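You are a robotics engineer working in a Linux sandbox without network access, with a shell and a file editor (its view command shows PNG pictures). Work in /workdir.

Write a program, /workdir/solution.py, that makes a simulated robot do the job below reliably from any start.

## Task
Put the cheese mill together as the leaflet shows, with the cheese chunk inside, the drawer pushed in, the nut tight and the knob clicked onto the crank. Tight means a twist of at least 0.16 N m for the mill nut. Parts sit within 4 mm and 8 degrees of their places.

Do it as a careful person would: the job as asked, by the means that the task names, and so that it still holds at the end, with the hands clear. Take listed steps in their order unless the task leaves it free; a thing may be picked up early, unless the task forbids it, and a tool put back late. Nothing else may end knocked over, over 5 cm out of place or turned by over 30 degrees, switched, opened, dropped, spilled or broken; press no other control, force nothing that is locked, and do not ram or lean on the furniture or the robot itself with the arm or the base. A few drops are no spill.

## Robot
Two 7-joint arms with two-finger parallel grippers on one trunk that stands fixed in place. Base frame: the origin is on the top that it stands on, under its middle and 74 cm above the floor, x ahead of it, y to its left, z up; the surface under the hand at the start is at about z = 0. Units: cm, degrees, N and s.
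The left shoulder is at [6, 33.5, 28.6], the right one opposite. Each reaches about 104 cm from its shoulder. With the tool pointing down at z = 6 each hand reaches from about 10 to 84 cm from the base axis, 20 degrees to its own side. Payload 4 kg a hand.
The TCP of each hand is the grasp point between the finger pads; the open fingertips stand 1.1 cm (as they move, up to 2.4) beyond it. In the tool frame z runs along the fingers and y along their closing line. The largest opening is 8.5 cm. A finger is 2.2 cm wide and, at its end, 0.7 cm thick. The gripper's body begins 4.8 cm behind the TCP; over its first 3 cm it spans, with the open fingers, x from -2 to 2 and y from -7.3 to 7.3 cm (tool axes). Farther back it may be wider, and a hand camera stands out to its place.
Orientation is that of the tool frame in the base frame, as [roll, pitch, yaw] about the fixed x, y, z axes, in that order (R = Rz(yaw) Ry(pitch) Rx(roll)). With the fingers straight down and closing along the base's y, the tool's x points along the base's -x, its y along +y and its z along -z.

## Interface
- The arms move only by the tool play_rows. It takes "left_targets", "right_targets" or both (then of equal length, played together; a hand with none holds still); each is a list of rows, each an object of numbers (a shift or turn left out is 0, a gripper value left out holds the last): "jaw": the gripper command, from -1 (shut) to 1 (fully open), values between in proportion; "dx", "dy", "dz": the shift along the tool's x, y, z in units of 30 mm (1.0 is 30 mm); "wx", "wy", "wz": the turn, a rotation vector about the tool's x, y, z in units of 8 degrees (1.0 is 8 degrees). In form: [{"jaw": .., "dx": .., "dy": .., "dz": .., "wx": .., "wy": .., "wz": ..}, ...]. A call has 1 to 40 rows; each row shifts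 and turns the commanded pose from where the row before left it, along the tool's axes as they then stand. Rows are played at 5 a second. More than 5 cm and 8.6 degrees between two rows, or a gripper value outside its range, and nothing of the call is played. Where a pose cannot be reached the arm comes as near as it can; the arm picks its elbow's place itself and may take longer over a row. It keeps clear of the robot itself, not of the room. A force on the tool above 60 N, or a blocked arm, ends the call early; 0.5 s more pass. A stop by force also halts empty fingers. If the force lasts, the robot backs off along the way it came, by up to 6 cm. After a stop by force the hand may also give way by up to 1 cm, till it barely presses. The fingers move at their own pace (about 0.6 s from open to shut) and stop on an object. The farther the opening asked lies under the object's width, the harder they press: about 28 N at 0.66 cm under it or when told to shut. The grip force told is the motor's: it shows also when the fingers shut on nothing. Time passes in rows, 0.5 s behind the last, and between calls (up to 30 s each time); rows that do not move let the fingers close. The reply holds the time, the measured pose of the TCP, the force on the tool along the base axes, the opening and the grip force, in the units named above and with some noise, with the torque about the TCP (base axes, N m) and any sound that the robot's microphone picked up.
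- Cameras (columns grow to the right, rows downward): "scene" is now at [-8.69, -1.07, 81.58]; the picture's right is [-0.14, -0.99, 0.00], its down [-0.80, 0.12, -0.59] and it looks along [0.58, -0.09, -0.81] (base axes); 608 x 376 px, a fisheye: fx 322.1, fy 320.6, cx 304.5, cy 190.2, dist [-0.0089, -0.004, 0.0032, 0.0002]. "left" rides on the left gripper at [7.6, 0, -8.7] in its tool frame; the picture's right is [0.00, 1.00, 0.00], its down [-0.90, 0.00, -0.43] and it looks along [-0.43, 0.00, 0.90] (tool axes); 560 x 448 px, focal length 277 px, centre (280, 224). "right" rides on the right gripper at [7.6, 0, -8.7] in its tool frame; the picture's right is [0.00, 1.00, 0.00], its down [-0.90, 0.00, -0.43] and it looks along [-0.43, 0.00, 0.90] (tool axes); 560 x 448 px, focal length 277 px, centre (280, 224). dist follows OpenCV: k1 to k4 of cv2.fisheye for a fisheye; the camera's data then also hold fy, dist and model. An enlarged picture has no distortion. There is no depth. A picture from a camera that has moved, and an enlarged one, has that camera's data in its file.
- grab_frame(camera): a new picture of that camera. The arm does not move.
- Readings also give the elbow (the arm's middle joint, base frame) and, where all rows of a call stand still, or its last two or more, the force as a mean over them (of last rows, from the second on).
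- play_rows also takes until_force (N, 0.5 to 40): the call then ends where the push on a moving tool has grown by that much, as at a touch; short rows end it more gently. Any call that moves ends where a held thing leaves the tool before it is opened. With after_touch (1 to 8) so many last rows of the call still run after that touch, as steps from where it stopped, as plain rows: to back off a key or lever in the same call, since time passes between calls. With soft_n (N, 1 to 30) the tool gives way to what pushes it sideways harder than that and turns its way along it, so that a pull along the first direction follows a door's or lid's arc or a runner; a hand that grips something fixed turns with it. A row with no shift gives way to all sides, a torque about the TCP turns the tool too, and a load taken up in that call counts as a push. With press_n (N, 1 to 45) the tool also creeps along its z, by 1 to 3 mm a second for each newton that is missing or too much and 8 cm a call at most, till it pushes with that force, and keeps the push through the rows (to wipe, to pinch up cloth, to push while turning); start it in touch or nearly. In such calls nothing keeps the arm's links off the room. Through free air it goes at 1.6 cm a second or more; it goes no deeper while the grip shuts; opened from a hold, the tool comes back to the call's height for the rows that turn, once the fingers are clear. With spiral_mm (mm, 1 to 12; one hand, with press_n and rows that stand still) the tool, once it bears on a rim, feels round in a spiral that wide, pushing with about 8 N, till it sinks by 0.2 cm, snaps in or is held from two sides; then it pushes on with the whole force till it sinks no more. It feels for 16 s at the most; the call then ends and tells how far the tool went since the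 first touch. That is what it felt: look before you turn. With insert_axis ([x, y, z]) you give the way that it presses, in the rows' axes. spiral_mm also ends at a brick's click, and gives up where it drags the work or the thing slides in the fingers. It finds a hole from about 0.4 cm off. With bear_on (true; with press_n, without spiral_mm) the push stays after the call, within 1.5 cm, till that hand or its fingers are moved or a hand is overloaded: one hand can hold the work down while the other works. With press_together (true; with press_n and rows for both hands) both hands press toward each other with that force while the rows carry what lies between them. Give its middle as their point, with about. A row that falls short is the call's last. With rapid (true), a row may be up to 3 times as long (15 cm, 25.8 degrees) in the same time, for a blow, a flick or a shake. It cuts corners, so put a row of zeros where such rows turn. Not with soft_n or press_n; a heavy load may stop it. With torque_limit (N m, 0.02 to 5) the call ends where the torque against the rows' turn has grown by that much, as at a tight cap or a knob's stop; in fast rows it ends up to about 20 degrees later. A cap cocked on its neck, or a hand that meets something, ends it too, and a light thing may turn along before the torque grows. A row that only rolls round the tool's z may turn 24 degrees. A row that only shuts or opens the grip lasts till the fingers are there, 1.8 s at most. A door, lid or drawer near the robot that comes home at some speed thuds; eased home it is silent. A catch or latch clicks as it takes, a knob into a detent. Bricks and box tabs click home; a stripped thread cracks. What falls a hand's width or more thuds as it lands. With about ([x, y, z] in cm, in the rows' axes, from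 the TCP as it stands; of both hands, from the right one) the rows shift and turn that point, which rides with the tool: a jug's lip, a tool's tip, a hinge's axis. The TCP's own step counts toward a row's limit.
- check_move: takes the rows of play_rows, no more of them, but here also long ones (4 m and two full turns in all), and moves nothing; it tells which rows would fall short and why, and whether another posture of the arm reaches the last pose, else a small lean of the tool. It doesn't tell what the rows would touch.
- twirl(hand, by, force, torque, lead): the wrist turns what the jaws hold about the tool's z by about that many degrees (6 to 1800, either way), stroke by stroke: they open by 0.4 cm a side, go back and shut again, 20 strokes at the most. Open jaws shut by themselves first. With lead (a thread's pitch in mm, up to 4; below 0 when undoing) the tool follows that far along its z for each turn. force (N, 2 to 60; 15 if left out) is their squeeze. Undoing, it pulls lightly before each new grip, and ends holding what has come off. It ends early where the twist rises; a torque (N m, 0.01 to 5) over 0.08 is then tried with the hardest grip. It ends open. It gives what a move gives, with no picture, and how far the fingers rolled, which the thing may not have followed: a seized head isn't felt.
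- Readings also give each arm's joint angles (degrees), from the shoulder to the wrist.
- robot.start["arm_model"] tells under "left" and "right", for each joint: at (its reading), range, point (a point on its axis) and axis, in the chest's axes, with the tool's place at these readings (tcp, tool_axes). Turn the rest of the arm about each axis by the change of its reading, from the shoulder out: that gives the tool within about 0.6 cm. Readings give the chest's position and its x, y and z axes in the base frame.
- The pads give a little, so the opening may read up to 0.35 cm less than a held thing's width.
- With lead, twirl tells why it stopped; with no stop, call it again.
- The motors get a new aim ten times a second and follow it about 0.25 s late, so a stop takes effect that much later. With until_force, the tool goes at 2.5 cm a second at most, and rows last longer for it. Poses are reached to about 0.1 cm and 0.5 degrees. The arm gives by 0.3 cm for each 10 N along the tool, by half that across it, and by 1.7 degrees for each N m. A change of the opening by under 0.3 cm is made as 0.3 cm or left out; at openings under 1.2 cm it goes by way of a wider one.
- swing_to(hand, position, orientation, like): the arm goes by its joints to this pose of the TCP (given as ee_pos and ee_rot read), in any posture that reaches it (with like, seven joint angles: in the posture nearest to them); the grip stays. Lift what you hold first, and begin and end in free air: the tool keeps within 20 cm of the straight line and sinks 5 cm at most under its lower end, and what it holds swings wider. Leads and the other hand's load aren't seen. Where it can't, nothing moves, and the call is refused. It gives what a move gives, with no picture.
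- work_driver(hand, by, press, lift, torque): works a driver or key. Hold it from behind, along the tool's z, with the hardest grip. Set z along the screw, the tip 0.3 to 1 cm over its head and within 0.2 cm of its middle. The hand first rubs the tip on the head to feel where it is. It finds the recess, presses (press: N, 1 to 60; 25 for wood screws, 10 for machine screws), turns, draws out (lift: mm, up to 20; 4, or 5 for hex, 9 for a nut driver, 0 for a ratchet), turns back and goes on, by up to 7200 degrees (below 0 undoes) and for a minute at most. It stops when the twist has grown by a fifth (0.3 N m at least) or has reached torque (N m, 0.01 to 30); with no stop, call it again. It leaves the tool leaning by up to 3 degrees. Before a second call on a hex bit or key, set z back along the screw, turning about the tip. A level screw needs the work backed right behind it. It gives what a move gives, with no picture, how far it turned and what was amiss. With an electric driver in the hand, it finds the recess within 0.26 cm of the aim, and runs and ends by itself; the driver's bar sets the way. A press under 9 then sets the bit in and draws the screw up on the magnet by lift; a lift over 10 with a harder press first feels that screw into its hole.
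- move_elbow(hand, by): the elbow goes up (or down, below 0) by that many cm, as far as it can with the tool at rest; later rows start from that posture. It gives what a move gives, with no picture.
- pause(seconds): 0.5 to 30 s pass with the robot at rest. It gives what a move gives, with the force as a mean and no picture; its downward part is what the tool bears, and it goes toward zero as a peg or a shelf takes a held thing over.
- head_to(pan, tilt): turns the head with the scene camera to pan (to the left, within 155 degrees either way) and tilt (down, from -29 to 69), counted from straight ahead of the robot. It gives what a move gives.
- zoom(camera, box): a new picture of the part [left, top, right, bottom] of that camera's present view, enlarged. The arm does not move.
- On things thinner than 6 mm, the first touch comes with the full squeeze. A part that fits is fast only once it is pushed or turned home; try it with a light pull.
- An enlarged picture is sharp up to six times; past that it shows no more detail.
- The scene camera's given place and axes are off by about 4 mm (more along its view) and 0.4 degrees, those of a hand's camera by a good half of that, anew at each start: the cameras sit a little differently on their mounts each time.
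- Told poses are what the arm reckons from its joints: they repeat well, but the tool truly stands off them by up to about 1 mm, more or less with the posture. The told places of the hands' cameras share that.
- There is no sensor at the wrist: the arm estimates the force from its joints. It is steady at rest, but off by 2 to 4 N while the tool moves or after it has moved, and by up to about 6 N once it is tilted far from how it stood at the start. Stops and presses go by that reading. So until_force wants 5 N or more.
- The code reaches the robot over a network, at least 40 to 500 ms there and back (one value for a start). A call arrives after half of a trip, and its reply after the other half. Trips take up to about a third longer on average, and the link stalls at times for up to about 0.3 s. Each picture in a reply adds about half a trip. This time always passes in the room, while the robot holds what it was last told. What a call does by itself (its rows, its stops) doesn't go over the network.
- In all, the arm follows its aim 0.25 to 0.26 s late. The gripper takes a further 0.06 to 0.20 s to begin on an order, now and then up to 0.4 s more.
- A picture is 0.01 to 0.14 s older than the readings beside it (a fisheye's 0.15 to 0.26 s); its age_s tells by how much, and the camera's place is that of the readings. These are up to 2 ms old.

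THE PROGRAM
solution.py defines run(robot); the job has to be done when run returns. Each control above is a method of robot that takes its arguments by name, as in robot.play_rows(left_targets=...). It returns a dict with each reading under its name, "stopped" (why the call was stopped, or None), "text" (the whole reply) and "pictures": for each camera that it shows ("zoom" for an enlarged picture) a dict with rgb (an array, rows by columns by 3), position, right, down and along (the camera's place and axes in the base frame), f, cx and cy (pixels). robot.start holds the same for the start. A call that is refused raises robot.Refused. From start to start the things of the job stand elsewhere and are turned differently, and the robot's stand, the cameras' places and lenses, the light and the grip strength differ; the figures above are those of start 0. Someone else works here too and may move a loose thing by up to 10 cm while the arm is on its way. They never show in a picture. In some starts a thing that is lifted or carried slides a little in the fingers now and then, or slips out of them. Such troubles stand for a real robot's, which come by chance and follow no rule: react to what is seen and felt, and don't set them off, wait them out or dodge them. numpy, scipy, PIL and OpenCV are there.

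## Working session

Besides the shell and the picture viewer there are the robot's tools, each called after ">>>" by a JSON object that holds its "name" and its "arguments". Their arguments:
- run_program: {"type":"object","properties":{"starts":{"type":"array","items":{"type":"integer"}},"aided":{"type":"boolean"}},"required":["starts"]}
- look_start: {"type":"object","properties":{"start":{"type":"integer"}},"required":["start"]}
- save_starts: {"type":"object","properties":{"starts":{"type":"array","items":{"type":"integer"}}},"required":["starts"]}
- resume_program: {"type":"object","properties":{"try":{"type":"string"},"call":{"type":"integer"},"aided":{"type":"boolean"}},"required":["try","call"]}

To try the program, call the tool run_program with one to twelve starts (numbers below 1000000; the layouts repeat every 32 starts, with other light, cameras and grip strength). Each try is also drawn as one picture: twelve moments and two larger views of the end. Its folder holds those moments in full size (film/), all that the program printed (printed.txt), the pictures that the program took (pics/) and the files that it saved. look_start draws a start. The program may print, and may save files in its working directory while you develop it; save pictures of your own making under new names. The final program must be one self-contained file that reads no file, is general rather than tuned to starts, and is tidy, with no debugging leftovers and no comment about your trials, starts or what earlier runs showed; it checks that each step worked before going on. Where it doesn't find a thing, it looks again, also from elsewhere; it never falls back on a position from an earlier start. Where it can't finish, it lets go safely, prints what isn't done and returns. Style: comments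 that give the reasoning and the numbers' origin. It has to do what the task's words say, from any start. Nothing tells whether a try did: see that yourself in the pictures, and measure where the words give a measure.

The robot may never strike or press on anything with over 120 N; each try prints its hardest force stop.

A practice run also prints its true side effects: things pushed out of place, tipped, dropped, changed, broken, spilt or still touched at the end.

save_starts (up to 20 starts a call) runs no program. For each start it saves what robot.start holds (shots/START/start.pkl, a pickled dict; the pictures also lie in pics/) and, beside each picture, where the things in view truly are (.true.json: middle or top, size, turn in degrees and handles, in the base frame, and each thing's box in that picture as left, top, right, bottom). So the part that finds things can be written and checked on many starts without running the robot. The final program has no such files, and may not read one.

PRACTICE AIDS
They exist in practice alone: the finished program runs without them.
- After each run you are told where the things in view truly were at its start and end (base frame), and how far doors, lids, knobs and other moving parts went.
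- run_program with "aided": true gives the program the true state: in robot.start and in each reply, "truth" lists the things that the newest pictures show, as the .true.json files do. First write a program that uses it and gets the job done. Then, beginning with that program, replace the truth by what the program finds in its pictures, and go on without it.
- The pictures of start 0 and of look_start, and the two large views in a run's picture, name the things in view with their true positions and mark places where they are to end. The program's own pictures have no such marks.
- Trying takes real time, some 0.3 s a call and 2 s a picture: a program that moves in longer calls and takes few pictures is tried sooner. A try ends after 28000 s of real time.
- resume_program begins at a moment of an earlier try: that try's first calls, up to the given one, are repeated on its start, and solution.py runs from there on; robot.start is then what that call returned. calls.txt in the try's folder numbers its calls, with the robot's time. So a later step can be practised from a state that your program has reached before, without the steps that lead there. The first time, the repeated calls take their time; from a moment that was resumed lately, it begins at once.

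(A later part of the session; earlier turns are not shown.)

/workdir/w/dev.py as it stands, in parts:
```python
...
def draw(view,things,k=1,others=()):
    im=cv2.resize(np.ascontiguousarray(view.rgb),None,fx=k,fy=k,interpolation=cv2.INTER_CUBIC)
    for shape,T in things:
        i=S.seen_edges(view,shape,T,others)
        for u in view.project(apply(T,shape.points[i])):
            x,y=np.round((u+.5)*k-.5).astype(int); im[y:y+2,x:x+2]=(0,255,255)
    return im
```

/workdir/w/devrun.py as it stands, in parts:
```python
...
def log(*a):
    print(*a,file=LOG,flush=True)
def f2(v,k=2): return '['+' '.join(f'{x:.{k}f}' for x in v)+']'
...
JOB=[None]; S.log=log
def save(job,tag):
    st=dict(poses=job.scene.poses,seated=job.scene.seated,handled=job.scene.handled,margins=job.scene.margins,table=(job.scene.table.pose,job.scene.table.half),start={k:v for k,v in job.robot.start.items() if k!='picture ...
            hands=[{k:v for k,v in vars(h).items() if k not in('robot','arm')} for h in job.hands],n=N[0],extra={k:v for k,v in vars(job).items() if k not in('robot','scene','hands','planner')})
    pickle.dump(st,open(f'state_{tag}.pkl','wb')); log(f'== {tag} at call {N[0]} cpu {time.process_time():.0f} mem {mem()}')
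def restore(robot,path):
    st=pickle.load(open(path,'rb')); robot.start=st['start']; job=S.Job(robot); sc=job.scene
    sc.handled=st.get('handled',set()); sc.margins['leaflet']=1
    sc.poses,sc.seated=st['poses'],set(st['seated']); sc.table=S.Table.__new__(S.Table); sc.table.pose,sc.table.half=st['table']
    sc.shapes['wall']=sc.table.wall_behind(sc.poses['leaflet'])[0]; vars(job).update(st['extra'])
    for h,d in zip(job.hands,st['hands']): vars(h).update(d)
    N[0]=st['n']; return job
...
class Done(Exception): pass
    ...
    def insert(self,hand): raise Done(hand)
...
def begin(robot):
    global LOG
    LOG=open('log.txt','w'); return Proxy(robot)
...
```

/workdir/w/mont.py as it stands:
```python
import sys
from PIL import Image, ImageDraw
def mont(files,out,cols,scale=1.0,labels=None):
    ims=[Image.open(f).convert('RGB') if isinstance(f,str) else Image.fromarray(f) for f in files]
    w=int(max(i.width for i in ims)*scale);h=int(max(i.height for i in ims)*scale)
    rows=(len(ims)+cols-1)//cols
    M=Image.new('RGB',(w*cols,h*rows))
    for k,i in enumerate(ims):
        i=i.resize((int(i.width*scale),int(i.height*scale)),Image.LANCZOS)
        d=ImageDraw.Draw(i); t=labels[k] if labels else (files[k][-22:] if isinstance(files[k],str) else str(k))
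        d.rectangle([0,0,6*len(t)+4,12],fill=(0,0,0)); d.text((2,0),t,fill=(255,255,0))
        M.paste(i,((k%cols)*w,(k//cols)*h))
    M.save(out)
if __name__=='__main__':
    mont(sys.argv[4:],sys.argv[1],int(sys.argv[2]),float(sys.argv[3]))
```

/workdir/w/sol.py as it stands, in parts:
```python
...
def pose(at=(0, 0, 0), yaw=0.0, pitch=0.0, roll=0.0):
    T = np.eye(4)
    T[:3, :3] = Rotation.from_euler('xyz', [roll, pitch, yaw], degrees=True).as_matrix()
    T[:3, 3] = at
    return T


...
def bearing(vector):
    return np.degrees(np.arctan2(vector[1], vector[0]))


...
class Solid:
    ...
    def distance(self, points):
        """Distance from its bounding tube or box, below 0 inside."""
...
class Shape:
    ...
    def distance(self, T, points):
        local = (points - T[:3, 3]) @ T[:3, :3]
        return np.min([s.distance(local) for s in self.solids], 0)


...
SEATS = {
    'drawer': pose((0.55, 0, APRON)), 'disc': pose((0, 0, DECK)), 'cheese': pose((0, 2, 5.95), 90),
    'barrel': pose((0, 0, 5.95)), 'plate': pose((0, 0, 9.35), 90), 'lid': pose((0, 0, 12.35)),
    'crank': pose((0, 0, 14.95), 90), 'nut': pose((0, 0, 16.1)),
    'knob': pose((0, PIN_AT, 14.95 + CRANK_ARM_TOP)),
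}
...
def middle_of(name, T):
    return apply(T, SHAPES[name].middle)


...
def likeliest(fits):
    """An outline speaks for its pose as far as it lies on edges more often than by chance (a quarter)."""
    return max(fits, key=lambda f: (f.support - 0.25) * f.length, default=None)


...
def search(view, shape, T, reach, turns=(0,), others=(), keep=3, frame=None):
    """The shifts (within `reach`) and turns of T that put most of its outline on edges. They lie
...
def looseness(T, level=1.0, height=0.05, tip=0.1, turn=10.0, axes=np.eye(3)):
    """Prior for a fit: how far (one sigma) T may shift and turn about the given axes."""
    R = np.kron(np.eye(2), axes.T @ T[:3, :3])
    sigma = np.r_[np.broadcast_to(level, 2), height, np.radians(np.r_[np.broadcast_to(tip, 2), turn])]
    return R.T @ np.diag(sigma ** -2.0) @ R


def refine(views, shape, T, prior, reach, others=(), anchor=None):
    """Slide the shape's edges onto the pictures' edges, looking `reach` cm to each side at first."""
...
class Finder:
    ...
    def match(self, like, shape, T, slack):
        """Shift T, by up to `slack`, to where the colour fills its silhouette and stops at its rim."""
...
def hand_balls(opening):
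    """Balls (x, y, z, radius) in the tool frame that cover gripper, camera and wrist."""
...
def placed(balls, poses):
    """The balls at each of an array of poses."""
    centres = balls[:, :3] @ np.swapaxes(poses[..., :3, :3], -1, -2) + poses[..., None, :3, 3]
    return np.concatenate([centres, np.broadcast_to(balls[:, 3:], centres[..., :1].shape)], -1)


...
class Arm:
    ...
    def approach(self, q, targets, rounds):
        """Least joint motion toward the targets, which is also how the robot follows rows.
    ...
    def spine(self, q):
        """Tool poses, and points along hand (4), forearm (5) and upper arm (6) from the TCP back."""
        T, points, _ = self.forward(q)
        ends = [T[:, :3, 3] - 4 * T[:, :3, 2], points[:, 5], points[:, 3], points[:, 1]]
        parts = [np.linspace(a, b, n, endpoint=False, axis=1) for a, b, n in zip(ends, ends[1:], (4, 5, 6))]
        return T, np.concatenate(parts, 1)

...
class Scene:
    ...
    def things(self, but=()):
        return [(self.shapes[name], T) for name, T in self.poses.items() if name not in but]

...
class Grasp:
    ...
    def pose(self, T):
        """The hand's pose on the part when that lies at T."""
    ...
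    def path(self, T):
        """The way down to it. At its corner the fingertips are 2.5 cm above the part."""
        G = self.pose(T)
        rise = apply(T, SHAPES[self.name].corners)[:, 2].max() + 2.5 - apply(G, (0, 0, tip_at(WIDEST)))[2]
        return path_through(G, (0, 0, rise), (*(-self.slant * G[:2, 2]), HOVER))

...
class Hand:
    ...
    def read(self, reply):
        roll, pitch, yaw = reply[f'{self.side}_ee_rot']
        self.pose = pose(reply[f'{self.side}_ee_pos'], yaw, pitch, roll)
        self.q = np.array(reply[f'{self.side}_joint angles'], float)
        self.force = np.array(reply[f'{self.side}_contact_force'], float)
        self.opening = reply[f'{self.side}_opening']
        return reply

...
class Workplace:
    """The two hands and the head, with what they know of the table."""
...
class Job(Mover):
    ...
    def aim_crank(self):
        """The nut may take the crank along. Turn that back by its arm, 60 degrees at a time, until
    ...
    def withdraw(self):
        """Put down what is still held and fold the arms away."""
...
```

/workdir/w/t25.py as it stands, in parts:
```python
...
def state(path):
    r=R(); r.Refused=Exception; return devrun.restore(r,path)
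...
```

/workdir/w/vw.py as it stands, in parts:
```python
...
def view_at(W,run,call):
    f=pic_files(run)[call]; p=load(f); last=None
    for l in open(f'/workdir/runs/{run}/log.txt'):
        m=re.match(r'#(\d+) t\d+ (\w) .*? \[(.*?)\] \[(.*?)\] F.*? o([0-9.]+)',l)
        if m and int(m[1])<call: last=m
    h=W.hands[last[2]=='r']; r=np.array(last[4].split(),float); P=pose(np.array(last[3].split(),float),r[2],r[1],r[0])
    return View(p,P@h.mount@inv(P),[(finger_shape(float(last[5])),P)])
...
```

View /tmp/m.png

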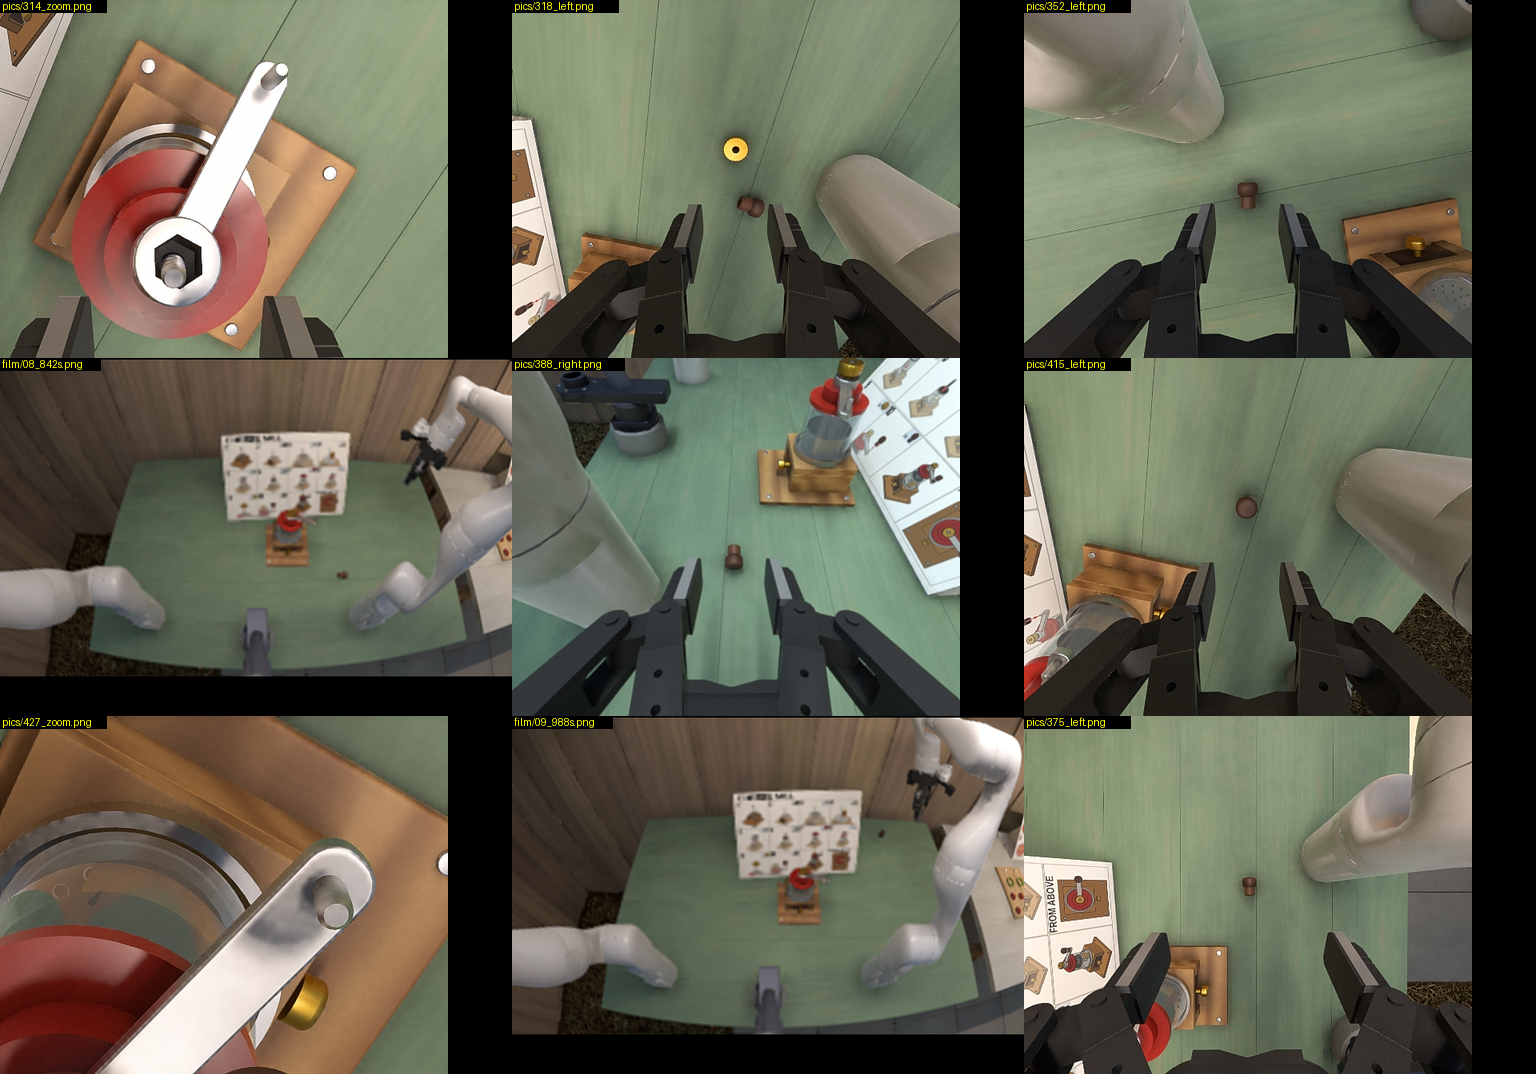

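```bash
cd /workdir && cat w/vw.py | head -30; cat w/t25.py | head -30; cat runs/034_start3/pics/388_right.json | head -c 600
```

```text
"""rebuild the hand views of an earlier run"""
from t25 import *
import glob,os,re
def pic_files(run):
    calls=[l.split() for l in open(f'/workdir/runs/{run}/calls.txt')]
    nums=[int(c[0]) for c in calls if c[3] in('zoom','grab_frame')]
    files=sorted(f[:-5] for f in glob.glob(f'/workdir/runs/{run}/pics/*.json') if not os.path.basename(f).startswith('000') and not f.endswith('true.json'))
    assert len(nums)==len(files),(len(nums),len(files))
    return dict(zip(nums,files))
def view_at(W,run,call):
    f=pic_files(run)[call]; p=load(f); last=None
    for l in open(f'/workdir/runs/{run}/log.txt'):
        m=re.match(r'#(\d+) t\d+ (\w) .*? \[(.*?)\] \[(.*?)\] F.*? o([0-9.]+)',l)
        if m and int(m[1])<call: last=m
    h=W.hands[last[2]=='r']; r=np.array(last[4].split(),float); P=pose(np.array(last[3].split(),float),r[2],r[1],r[0])
    return View(p,P@h.mount@inv(P),[(finger_shape(float(last[5])),P)])
def calls_after(run,pattern,start,n=2):
    """numbers of the n zoom calls after the first log line matching pattern after the line matching start"""
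    L=open(f'/workdir/runs/{run}/log.txt').read().split('\n'); i=next(k for k,l in enumerate(L) if re.match(start,l)); i=next(k for k in range(i,len(L)) if re.match(pattern,L[k]))
    c=int(next(re.match(r'#(\d+)',l) for l in L[i:] if l.startswith('#'))[1])
    return [k for k,f in pic_files(run).items() if k>c and 'zoom' in f][:n]
CASES=[('027_start2','4plate'),('027_start18','3plate'),('027_start14','11lid'),('027_start2','6crank'),('027_start6','3disc'),('027_start6','7crank')]
def case(run,tag):
    W=state(f'/workdir/runs/{run}/state_{tag}.pkl')
    return W,re.sub(r'\d','',tag),[view_at(W,run,c) for c in calls_after(run,'> identify','== '+tag)]
if __name__=='__main__':
    fs=[]
    for run,tag in CASES:
        W,n,vs=case(run,tag)
        for k,v in enumerate(vs): fs.append(f'/tmp/{run[4:]}_{tag}_{k}.png'); Image.fromarray(v.rgb).save(fs[-1])
from dev import *
import devrun
class R: pass
def state(path):
    r=R(); r.Refused=Exception; return devrun.restore(r,path)
if __name__=='__main__':
    W=state('/workdir/runs/022_start7/state_knob.pkl'); sc=W.scene
    p=W.plan_for('knob'); h=p.hand; print(h.side,p.posture.round(),h.q.round(),p.grasp.tilt)
    q=np.linspace(h.q,p.posture,8); B=hand_balls(3.8)
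    for o in sc.poses:
        r=W.planner.room(h,q,B,skip=[k for k in sc.poses if k!=o])
        if r.min()<4: print(o,r)
    T,sp=h.arm.spine(q[-1:]); print(T[0]); print(sp[0].T); print(POST.distance(np.eye(4),sp[0]))
{"position": [20.03, -41.95, 27.29], "right": [0.9996, 0.0275, 0.0026], "down": [0.0242, -0.8261, -0.563], "along": [-0.0133, 0.5629, -0.8264], "f": 277.4, "cx": 280.0, "cy": 224.0, "age_s": 0.019}
```

```bash
cd /workdir/w && cat > t60.py <<'EOF'
from vw import *
run='034_start3'; W=state(f'/workdir/runs/{run}/state_knob.pkl'); sc=W.scene
seat=sc.seat('crank'); shape=SHAPES['crank']; others=sc.things(but=('crank','head'))
fs=[]
for c in (341,378):
    v=view_at(W,run,c)
    starts=search(v,shape,seat,.3,range(-60,60,2),others,frame=seat)
    fit=likeliest(refine([v],shape,U,looseness(U,level=.15,height=.1,tip=1),.3,others) for U in starts)
    print(c,round(fit.support,2),round(fit.seen,2),bearing((inv(seat)@fit.pose)[:,0]))
    Image.fromarray(draw(v,[(shape,fit.pose)],2)).save(f'/tmp/v{c}.png')
# routes
import re
prev={}
for l in open(f'/workdir/runs/{run}/log.txt'):
    m=re.match(r'#(\d+) t\d+ (\w) (\S+) .*?\[(.*?)\] \[(.*?)\] F.*? o([0-9.]+)(?: q\[(.*?)\])?',l)
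    if not m: continue
    n=int(m[1]); h=W.hands[m[2]=='r']; r=np.array(m[5].split(),float); P=pose(np.array(m[4].split(),float),r[2],r[1],r[0])
    if m[7]:
        q=np.array(m[7].split(),float)
        if h.side in prev and 304<n<380:
            q0=prev[h.side]; qs=np.linspace(q0,q,60); T,sp=h.arm.spine(qs)
            B=placed(hand_balls(float(m[6])),T); d=(shape.distance(seat,B[...,:3])-B[...,3]).min(1)
            ds=(shape.distance(seat,sp)-4.6).min(1)
            print(n,h.side,'hand',d.min().round(1),'at',T[d.argmin(),:3,3].round(1),'arm',ds.min().round(1))
        prev[h.side]=q
    elif h.side in prev:
        for _ in range(3): prev[h.side]=h.arm.approach(prev[h.side][None],P[None],6)[0][0]
EOF
python3 t60.py 2>&1 | tail -22
```

```text
Traceback (most recent call last):
  File "/workdir/w/t60.py", line 6, in <module>
    v=view_at(W,run,c)
  File "/workdir/w/vw.py", line 11, in view_at
    f=pic_files(run)[call]; p=load(f); last=None
      ~~~~~~~~~^^^^^
  File "/workdir/w/vw.py", line 8, in pic_files
    assert len(nums)==len(files),(len(nums),len(files))
           ^^^^^^^^^^^^^^^^^^^^^
AssertionError: (123, 68)
```

```bash
cd /workdir/w && python3 - <<'EOF'
s=open('vw.py').read()
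s=s.replace("    assert len(nums)==len(files),(len(nums),len(files))\n","    nums=nums[len(nums)-len(files):]\n")
open('vw.py','w').write(s)
EOF
python3 t60.py 2>&1 | tail -22
```

```text
341 0.59 0.81 -15.055617240700853
378 0.89 0.49 -12.892517258686373
306 left hand 4.1 at [ 28.6 -17.7  21.5] arm 4.7
317 left hand 3.0 at [ 35.1 -22.   20. ] arm 4.0
318 left hand 3.9 at [ 36.7 -21.7  20.2] arm 3.6
328 left hand 10.1 at [ 20.  -27.9  16.8] arm 11.2
331 left hand 8.6 at [ 23.3 -29.4  17. ] arm 11.0
334 left hand 8.6 at [ 23.3 -29.4  17. ] arm 8.7
337 left hand 5.9 at [ 29.6 -20.8  22. ] arm 5.6
338 left hand 29.0 at [42.1 11.5 39.4] arm 30.7
340 right hand 20.3 at [ 20.1 -38.1  16.5] arm 22.0
353 right hand 18.2 at [ 27.6 -39.3  13.3] arm 18.4
354 right hand 9.5 at [ 21.1 -28.1  17.3] arm 9.8
364 right hand 7.9 at [ 29.8 -27.1  21.7] arm 8.2
365 left hand 28.7 at [42.  10.2 40.4] arm 30.6
366 left hand 6.0 at [ 28.8 -21.5  24.1] arm 8.0
377 left hand 3.2 at [ 29.7 -17.6  22.1] arm 5.1
```

```bash
cd /workdir/w && cat > t61.py <<'EOF'
from vw import *
run='034_start3'; W=state(f'/workdir/runs/{run}/state_knob.pkl'); sc=W.scene
seat=sc.seat('crank'); shape=SHAPES['crank']; others=sc.things(but=('crank','head'))
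fs=[]
for c in (292,294,304,329):
    try: v=view_at(W,run,c)
    except KeyError: print('no',c); continue
    Image.fromarray(draw(v,[(shape,seat)],1)).save(f'/tmp/v{c}.png'); fs.append(f'/tmp/v{c}.png')
print(' '.join(fs))
EOF
python3 t61.py 2>&1 | tail -5; python3 mont.py /tmp/m.png 4 0.8 /tmp/v292.png /tmp/v294.png /tmp/v304.png /tmp/v329.png
```

```text
/tmp/v292.png /tmp/v294.png /tmp/v304.png /tmp/v329.png
```

View /tmp/m.png

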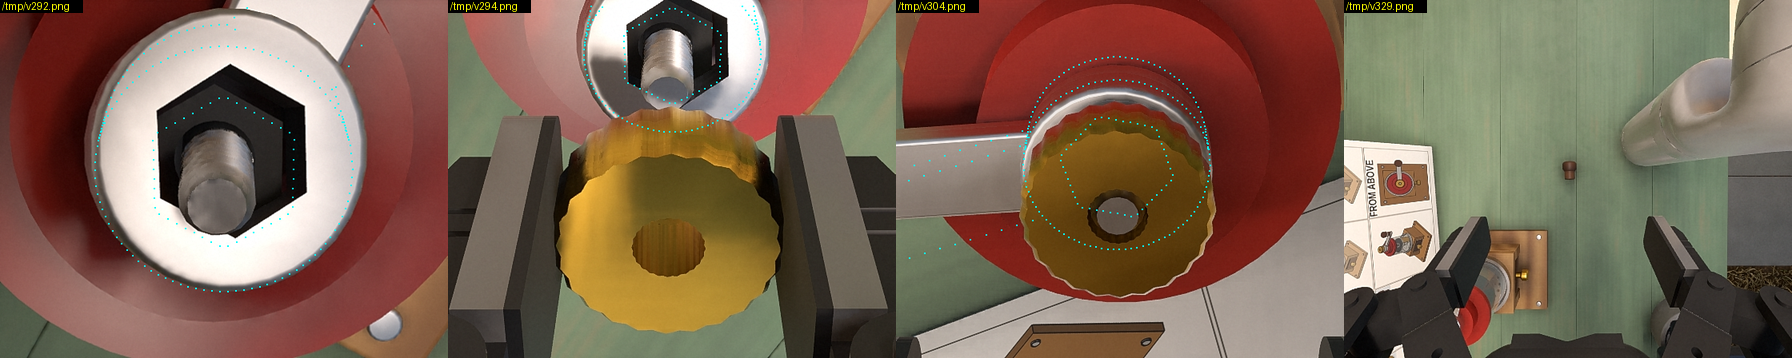

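```bash
cd /workdir && cat >> w/devrun.py <<'EOF'
def aimtest(robot,resume,offs):
    """dev only: turn the crank away from its place, then let the program turn it back"""
    robot=begin(robot); job=restore(robot,resume); JOB[0]=job; seat=S.SEATS['crank']
    def tr(): log('@@ truth',{n:(f2(S.middle_of(n,TRUTH[n])),round(S.bearing(TRUTH[n][:,0]))) for n in('cheese','crank','nut','plate','disc','lid') if n in TRUTH})
    sc=S.Workplace.see_crank
    def g(self):
        r=sc(self); log('@@ off',r); tr(); return r
    S.Job.see_crank=g
    try:
        for o in offs:
            S.SEATS['crank']=seat@S.pose(yaw=o); job.aim_crank(); S.SEATS['crank']=seat; job.aim_crank()
        job.fit('knob')
    except Exception as e: log(traceback.format_exc()); print('EXC',repr(e)[:200])
    job.withdraw()
EOF
cat > solution.py <<'EOF'
import sys
sys.path.insert(0,'/workdir/w')
import devrun
def run(robot):
    devrun.aimtest(robot,'/workdir/runs/034_start3/state_knob.pkl',(-25,-100))
EOF
```

```text
(no output)
```

>>> {"name": "resume_program", "arguments": {"try": "034_start3", "call": 304, "aided": true}}

```text
start 3: the program ran to its end; ended at 1148 s after 209 calls; force stops 0; side effects: none; picture: runs/036_start3/film.png
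truly, at the start (base frame, cm): mill drawer middle [28.7, 7.3, 1.7], turned 32.0 degrees; grating disc middle [10.7, 14.7, 0.8], turned 32.0 degrees; cheese chunk middle [24.8, 31.0, 1.7], turned 33.0 degrees; mill barrel middle [50.2, 20.8, 3.5], turned -73.0 degrees; press plate middle [34.4, -23.3, 3.3], turned 113.0 degrees; mill lid middle [31.4, -34.9, 1.3], turned 34.0 degrees; mill crank middle [15.5, -6.0, 0.9], turned 128.0 degrees; crank knob middle [18.0, -27.9, 1.3], turned 170.0 degrees; mill nut middle [21.7, -34.6, 0.7], turned 134.0 degrees; leaflet middle [52.1, -10.2, 13.3], turned -86.0 degrees
truly, at the end (base frame, cm): mill drawer middle [31.5, -10.0, 2.7], turned -90.0 degrees; grating disc middle [33.0, -9.9, 6.6], turned -34.0 degrees; cheese chunk middle [32.8, -12.0, 7.7], turned -95.0 degrees; mill barrel middle [33.1, -10.0, 9.5], turned -102.0 degrees; press plate middle [33.0, -9.9, 12.7], turned 149.0 degrees; mill lid middle [33.1, -9.9, 13.7], turned 46.0 degrees; mill crank middle [32.9, -13.2, 15.9], turned -91.0 degrees; crank knob middle [32.9, -17.2, 16.9], turned 27.0 degrees; mill nut middle [33.0, -10.0, 16.8], turned 148.0 degrees
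```

```bash
cd /workdir && d=$(ls -d runs/*_start3 | tail -1); echo $d; grep -E '@@|aim_crank|Trouble|stopped' $d/log.txt | cut -c1-260 | head -40; sed -n 1,28p $d/log.txt | cut -c1-150
```

```text
runs/036_start3
> aim_crank
@@ off 21.641330748923625
@@ truth {'cheese': ('[32.90 -12.00 7.70]', -92), 'crank': ('[32.90 -13.40 15.90]', -93), 'nut': ('[33.00 -10.00 16.80]', 148), 'plate': ('[33.10 -10.00 12.70]', 148), 'disc': ('[33.00 -9.90 6.60]', -35), 'lid': ('[33.10 -9.90 13.70]', 45)}
@@ off -2.016923891779445
@@ truth {'cheese': ('[32.90 -12.00 7.70]', -92), 'crank': ('[31.50 -13.00 15.90]', -116), 'nut': ('[33.00 -10.00 16.80]', 148), 'plate': ('[33.00 -10.00 12.70]', 129), 'disc': ('[33.00 -9.90 6.60]', -35), 'lid': ('[33.00 -9.90 13.70]', 44)}
> aim_crank
@@ off -26.13015926959273
@@ truth {'cheese': ('[32.90 -12.00 7.70]', -92), 'crank': ('[31.50 -13.00 15.90]', -116), 'nut': ('[33.00 -10.00 16.80]', 148), 'plate': ('[33.00 -10.00 12.70]', 129), 'disc': ('[33.00 -9.90 6.60]', -35), 'lid': ('[33.00 -9.90 13.70]', 44)}
@@ off -1.4631063716930677
@@ truth {'cheese': ('[32.90 -12.00 7.70]', -92), 'crank': ('[32.90 -13.30 15.90]', -91), 'nut': ('[33.00 -10.00 16.80]', 148), 'plate': ('[33.00 -10.00 12.70]', 145), 'disc': ('[33.00 -9.90 6.60]', -34), 'lid': ('[33.00 -9.90 13.70]', 44)}
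> aim_crank
@@ off 98.48929855348524
@@ truth {'cheese': ('[32.90 -12.00 7.70]', -92), 'crank': ('[32.90 -13.30 15.90]', -91), 'nut': ('[33.00 -10.00 16.80]', 148), 'plate': ('[33.00 -10.00 12.70]', 145), 'disc': ('[33.00 -9.90 6.60]', -34), 'lid': ('[33.00 -9.90 13.70]', 44)}
@@ off 38.158017409124724
@@ truth {'cheese': ('[32.80 -12.00 7.70]', -95), 'crank': ('[30.00 -11.50 15.90]', -152), 'nut': ('[33.00 -10.00 16.80]', 148), 'plate': ('[33.00 -10.00 12.70]', 94), 'disc': ('[33.00 -9.90 6.60]', -34), 'lid': ('[33.00 -9.90 13.70]', 44)}
@@ off -0.022933695581050375
@@ truth {'cheese': ('[32.80 -12.00 7.70]', -96), 'crank': ('[29.80 -9.40 15.90]', 170), 'nut': ('[33.00 -10.00 16.80]', 148), 'plate': ('[33.10 -10.00 12.70]', 55), 'disc': ('[33.00 -9.90 6.60]', -34), 'lid': ('[33.00 -9.90 13.70]', 44)}
> aim_crank
@@ off -100.00238982977842
@@ truth {'cheese': ('[32.80 -12.00 7.70]', -96), 'crank': ('[29.80 -9.40 15.90]', 170), 'nut': ('[33.00 -10.00 16.80]', 148), 'plate': ('[33.10 -10.00 12.70]', 55), 'disc': ('[33.00 -9.90 6.60]', -34), 'lid': ('[33.00 -9.90 13.70]', 44)}
@@ off -41.38606026760011
@@ truth {'cheese': ('[32.80 -12.00 7.70]', -95), 'crank': ('[30.90 -12.40 15.90]', -131), 'nut': ('[33.00 -10.00 16.80]', 148), 'plate': ('[33.00 -9.90 12.70]', 109), 'disc': ('[33.00 -9.90 6.60]', -34), 'lid': ('[33.10 -10.00 13.70]', 45)}
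@@ off -1.5518559860257781
@@ truth {'cheese': ('[32.80 -12.00 7.70]', -95), 'crank': ('[32.90 -13.20 15.90]', -91), 'nut': ('[33.00 -10.00 16.80]', 148), 'plate': ('[33.00 -9.90 12.70]', 149), 'disc': ('[33.00 -9.90 6.60]', -34), 'lid': ('[33.10 -9.90 13.70]', 46)}
> aim_crank
@@ off 0.11035154879138971
@@ truth {'cheese': ('[32.80 -12.00 7.70]', -95), 'crank': ('[32.90 -13.20 15.90]', -91), 'nut': ('[33.00 -10.00 16.80]', 148), 'plate': ('[33.00 -9.90 12.70]', 149), 'disc': ('[33.00 -9.90 6.60]', -34), 'lid': ('[33.10 -9.90 13.70]', 46)}
#505 t1132 l 9r {'until_force': 7} [33.07 -17.21 21.05] [179.9 0.0 -60.0] F[-2 2 4] o0.0 stopped in row 9 (left hand): the force on the tool changed by as much as was asked; the commanded pose now lies on the row's line, as far along as the tool got
> aim_crank
#305 t764 l jaw1.00  [33.09 -10.07 24.51] [179.6 1.1 160.2] F[-1 -0 1] o8.49 
#306 t767 l swing_to  [28.93 -10.04 30.65] [179.9 0.1 -179.9] F[-2 0 -1] o8.49 q[62 25 -0 74 0 81 118] 
@@ off 21.641330748923625
@@ truth {'cheese': ('[32.90 -12.00 7.70]', -92), 'crank': ('[32.90 -13.40 15.90]', -93), 'nut': ('[33.00 -10.00 16.80]', 148), 'plate': ('[33.10 -10.
#308 t770 l jaw-0.39  [28.94 -10.03 30.61] [179.8 0.1 -180.0] F[-2 0 -1] o2.64 
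#309 t774 l swing_to  [32.86 -12.50 31.70] [179.9 -20.0 -93.7] F[-1 -2 2] o2.64 q[64 20 18 85 -22 64 54] 
#310 t776 l 6r  [32.85 -12.44 19.81] [179.9 -20.0 -93.3] F[-3 -1 3] o2.64 
#311 t778 l 6r {'until_force': 9} [32.87 -12.51 17.67] [179.9 -20.0 -93.2] F[-1 0 2] o2.64 
#312 t780 l jaw-0.74  [32.87 -12.52 17.72] [180.0 -20.0 -93.3] F[-1 0 3] o1.41 
#313 t781 l 1r {'until_force': 14} [32.69 -12.58 17.71] [-179.8 -20.1 -97.8] F[1 1 4] o1.41 
#314 t782 l 1r {'until_force': 14} [32.42 -12.41 17.73] [-179.7 -20.1 -102.3] F[2 -1 3] o1.41 
#315 t783 l 1r {'until_force': 14} [32.28 -12.41 17.70] [179.9 -20.2 -106.3] F[0 -0 4] o1.41 
#316 t784 l 1r {'until_force': 14} [32.14 -12.34 17.70] [-179.9 -20.1 -110.9] F[1 0 2] o1.41 
#317 t785 l 1r {'until_force': 14} [31.93 -12.28 17.70] [-179.7 -20.0 -115.1] F[2 -0 3] o1.41 
#318 t786 l jaw-0.39  [31.80 -12.32 17.54] [-179.9 -19.9 -115.1] F[-0 -1 2] o2.64 
#319 t788 l 5r  [31.87 -12.27 20.09] [-179.8 -19.9 -115.1] F[-2 -0 0] o2.64 
#320 t789 l 3r  [31.92 -12.25 25.08] [-179.8 -19.9 -115.1] F[0 0 1] o2.64 
#321 t791 l jaw1.00  [31.81 -12.26 25.09] [-179.9 -19.9 -115.1] F[1 1 1] o8.52 
#322 t794 l swing_to  [28.99 -10.02 30.65] [-179.9 -0.2 -179.8] F[-3 1 0] o8.52 q[62 25 0 74 -0 81 118] 
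@@ off -2.016923891779445
@@ truth {'cheese': ('[32.90 -12.00 7.70]', -92), 'crank': ('[31.50 -13.00 15.90]', -116), 'nut': ('[33.00 -10.00 16.80]', 148), 'plate': ('[33.00 -10
> aim_crank
#324 t797 l jaw1.00  [28.99 -10.00 30.64] [-180.0 -0.2 -179.7] F[-3 1 0] o8.52 
@@ off -26.13015926959273
@@ truth {'cheese': ('[32.90 -12.00 7.70]', -92), 'crank': ('[31.50 -13.00 15.90]', -116), 'nut': ('[33.00 -10.00 16.80]', 148), 'plate': ('[33.00 -10
#326 t800 l jaw-0.39  [28.99 -10.00 30.63] [-179.9 -0.2 -180.0] F[-3 0 0] o2.61 
#327 t803 l swing_to  [31.95 -12.24 31.65] [179.9 -20.1 -116.1] F[-4 -0 2] o2.61 q[54 23 7 80 -23 72 75] 
```

```bash
cd /workdir; for d in runs/033_start42 runs/032_start42; do awk '/> insert/{f=1} f&&/push_drawer/{exit} f' $d/log.txt | cut -c1-170 | head -32; grep -E "mount" $d/log.txt | cut -c1-140; done; for d in runs/03[123]_start*; do echo $d $(grep -E '^drawer left' $d/log.txt | tr '\n' ' '); done
```

```text
> insert left
#42 t122 l swing_to  [59.98 6.84 17.61] [179.8 -0.2 90.1] F[-0 1 0] o5.79 q[24 46 -5 62 4 72 -118] 
#43 t124 l 7r  [60.01 6.94 5.39] [179.8 -0.2 90.1] F[-1 2 1] o5.79 
   fit18 see_load drawer sup 0.57 seen 0.96 [60.03 6.74 2.78] [-0.0 -0.1 89.9] moved [0.02 0.02 -0.00] 0.1deg err[-0.07 0.06 -0.14]
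#45 t126 l 3r  [60.10 6.28 4.16] [179.8 -0.2 90.1] F[0 2 -0] o5.79 
#46 t127 l 1r  [60.00 6.18 4.17] [179.8 -0.2 90.1] F[1 2 0] o5.79 
#47 t130 l 8r {'press_n': 7, 'insert_axis': [-0.003490651415223733, -0.0034906301489806813, 0.9999878153526975]} [60.07 6.29 3.53] [179.9 -0.1 90.1] F[-1 2 7] o5.79 
#48 t132 l 11r {'until_force': 10} [60.02 5.56 3.54] [-180.0 -0.5 90.3] F[-2 0 4] o5.79 stopped in row 8 (left hand): the force on the tool changed by as much as was aske
   fit19 see_load drawer sup 0.54 seen 0.91 [60.03 5.38 0.82] [-0.1 1.6 90.2] moved [-0.01 0.00 -0.10] 2.0deg err[-0.08 0.14 -0.23]
drawer left [-0.    1.31 -0.1 ] 1.8
#50 t134 l 3r  [60.00 6.82 3.51] [-180.0 -0.5 90.4] F[-1 -1 3] o5.79 
#51 t136 l 2r  [60.03 6.79 5.42] [-180.0 -2.4 89.9] F[-0 3 -1] o5.79 
   fit20 see_load drawer sup 0.61 seen 0.96 [60.03 6.70 2.71] [-0.0 -0.2 89.8] moved [-0.00 -0.00 0.01] 0.1deg err[-0.07 0.11 -0.11]
#53 t138 l 3r  [60.13 6.20 4.20] [-179.9 -2.4 90.0] F[0 1 2] o5.79 
#54 t139 l 1r  [60.01 6.13 4.16] [-179.9 -2.4 90.0] F[1 2 2] o5.79 
#55 t141 l 8r {'press_n': 7, 'insert_axis': [-0.04187565372919962, 0.001743797416388148, 0.999121308348152]} [60.15 6.08 3.58] [180.0 -2.0 89.9] F[-2 3 8] o5.79 
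#56 t144 l 10r {'until_force': 10} [59.97 4.22 3.50] [-179.9 -2.4 89.9] F[1 3 1] o5.79 
drawer left [-0.07  0.07 -0.23] 0.1
#57 t145 l jaw0.67  [59.95 4.21 3.46] [-179.9 -2.4 89.9] F[0 2 1] o7.08 
#58 t147 l 5r  [59.94 4.25 5.96] [-179.9 -2.4 89.9] F[-1 0 -2] o7.08 
#59 t149 l 8r  [59.96 4.28 21.14] [-179.9 -2.4 89.9] F[-0 2 1] o7.08 
   mount [0.16 -0.18 -0.15 0.00 -0.17 -0.11] mill [59.96 -2.94 -0.00] [0.1 -0.1 89.9]
   mount [-0.17 -0.24 -0.00 -0.09 0.13 0.09] mill [60.04 -2.94 0.00] [-0.0 -0.2 89.9]
> insert left
#43 t124 l swing_to  [60.03 6.87 17.59] [-180.0 -0.1 89.6] F[0 0 0] o5.79 q[24 46 -5 62 4 72 -118] 
#44 t126 l 7r  [60.02 6.77 5.46] [180.0 0.0 90.0] F[1 1 0] o5.79 
   fit18 see_load drawer sup 0.50 seen 0.96 [60.04 6.58 2.64] [-0.4 1.1 90.2] moved [0.02 0.02 -0.24] 1.2deg err[-0.07 0.03 -0.30]
#46 t128 l 3r  [60.10 6.30 4.28] [-179.5 -1.3 89.8] F[0 1 1] o5.79 
#47 t129 l 1r  [60.00 6.13 4.33] [-179.5 -1.3 89.8] F[1 2 1] o5.79 
#48 t130 l 3r  [59.99 6.20 3.92] [-179.5 -1.3 89.8] F[1 1 2] o5.79 
#49 t133 l 11r {'until_force': 10} [60.07 5.85 3.90] [-179.5 -1.3 89.8] F[1 0 2] o5.79 stopped in row 8 (left hand): the force on the tool changed by as much as was asked
drawer left [0.03 1.66 0.06]
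   fit19 see_load drawer sup 0.46 seen 0.96 [60.03 5.72 1.13] [0.0 -0.4 89.7] moved [-0.03 0.00 0.05] 0.4deg err[-0.06 0.03 -0.28]
#51 t135 l 2r  [60.04 6.84 3.91] [-179.5 -1.2 89.8] F[-0 -1 -0] o5.79 
#52 t136 l 1r  [60.01 6.80 5.64] [-179.7 -1.2 90.3] F[-2 2 0] o5.79 
   fit20 see_load drawer sup 0.53 seen 0.96 [60.00 6.65 2.87] [-0.2 -0.5 90.0] moved [0.02 -0.02 -0.00] 0.3deg err[-0.10 0.06 -0.24]
#54 t138 l 3r  [60.13 6.22 4.27] [-179.6 -0.7 90.3] F[-0 0 1] o5.79 
#55 t139 l 3r  [60.08 6.25 3.86] [-179.6 -0.7 90.3] F[-0 1 1] o5.79 
#56 t142 l 11r {'until_force': 10} [60.08 5.79 3.87] [-179.6 -0.7 90.2] F[1 1 0] o5.79 stopped in row 7 (left hand): the force on the tool changed by as much as was asked
drawer left [0.02 1.57 0.08]
   fit21 see_load drawer sup 0.47 seen 0.96 [60.06 5.69 1.12] [-0.2 0.6 89.9] moved [-0.01 0.07 0.02] 0.7deg err[-0.05 0.02 -0.21]
#58 t144 l 2r  [60.10 6.76 3.89] [-179.6 -0.7 90.3] F[0 0 -0] o5.79 
#59 t144 l 1r  [59.97 6.73 5.47] [-179.4 -1.6 90.3] F[0 3 1] o5.79 
   fit22 see_load drawer sup 0.53 seen 0.96 [59.98 6.64 2.75] [0.1 0.1 89.9] moved [0.04 -0.03 0.03] 0.4deg err[-0.02 0.06 -0.17]
#61 t147 l 3r  [60.05 6.16 4.37] [-179.4 -1.6 90.3] F[-1 1 2] o5.79 
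#62 t148 l 4r  [60.12 6.14 3.77] [-179.5 -2.1 90.3] F[-2 1 2] o5.79 
#63 t150 l 11r {'until_force': 10} [60.09 5.73 3.74] [-179.5 -2.0 90.3] F[-0 2 1] o5.79 stopped in row 8 (left hand): the force on the tool changed by as much as was aske
drawer left [0.06 1.6  0.  ]
   fit23 see_load drawer sup 0.48 seen 0.94 [60.05 5.68 1.02] [-0.1 -0.1 90.0] moved [-0.05 0.02 0.00] 0.2deg err[-0.06 0.10 -0.19]
#65 t152 l 2r  [60.07 6.71 3.84] [-179.5 -2.0 90.3] F[-0 2 -0] o5.79 
#66 t154 l 1r  [60.10 6.72 5.47] [-179.4 -2.1 90.3] F[-1 1 0] o5.79 
   fit24 see_load drawer sup 0.51 seen 0.96 [60.03 6.66 2.76] [0.0 -0.0 90.0] moved [-0.02 -0.02 0.00] 0.2deg err[-0.07 0.08 -0.16]
#68 t156 l 3r  [60.08 6.14 4.33] [-179.5 -2.1 90.3] F[-0 1 0] o5.79 
#69 t157 l 4r  [60.08 6.15 3.71] [-179.4 -2.1 90.3] F[0 2 -0] o5.79 
#70 t160 l 11r {'until_force': 10} [60.11 5.68 3.71] [-179.2 -2.3 90.3] F[0 4 0] o5.79 stopped in row 8 (left hand): the force on the tool changed by as much as was asked
   mount [0.16 -0.17 -0.15 0.03 -0.17 -0.11] mill [59.96 -2.93 -0.00] [0.0 -0.1 89.9]
   mount [-0.17 -0.25 0.01 -0.09 0.13 0.09] mill [60.04 -2.94 0.00] [-0.1 -0.2 90.0]
runs/031_start12 drawer left [-0.01 0.05 0.02]
runs/031_start13 drawer left [-0.02 0.07 0.07]
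runs/031_start16
runs/031_start19 drawer left [0.04 0.01 0.01]
runs/031_start3 drawer left [ 0.07 -0.1 0.1 ]
runs/031_start6 drawer left [0.01 0.01 0.01]
runs/032_start16 drawer left [ 0.02 -0.04 0.02]
runs/032_start35 drawer left [-0.05 0.06 0.08]
runs/032_start42 drawer left [0.03 1.66 0.06] drawer left [0.02 1.57 0.08] drawer left [0.06 1.6 0. ] drawer left [ 0.01 1.57 -0.03] drawer left [0.01 0.1 0.12]
runs/032_start43 drawer left [0.01 0.09 0.11]
runs/032_start47 drawer left [0. 0.03 0.01]
runs/032_start49 drawer left [-0.02 -0.02 -0.04]
runs/033_start33 drawer left [-0.1 0.09 -0.02] 0.4
runs/033_start41 drawer left [ 0.03 0.16 -0.06] 0.4
runs/033_start42 drawer left [-0. 1.31 -0.1 ] 1.8 drawer left [-0.07 0.07 -0.23] 0.1
runs/033_start49 drawer left [-0.06 0.01 -0.1 ] 0.3
```

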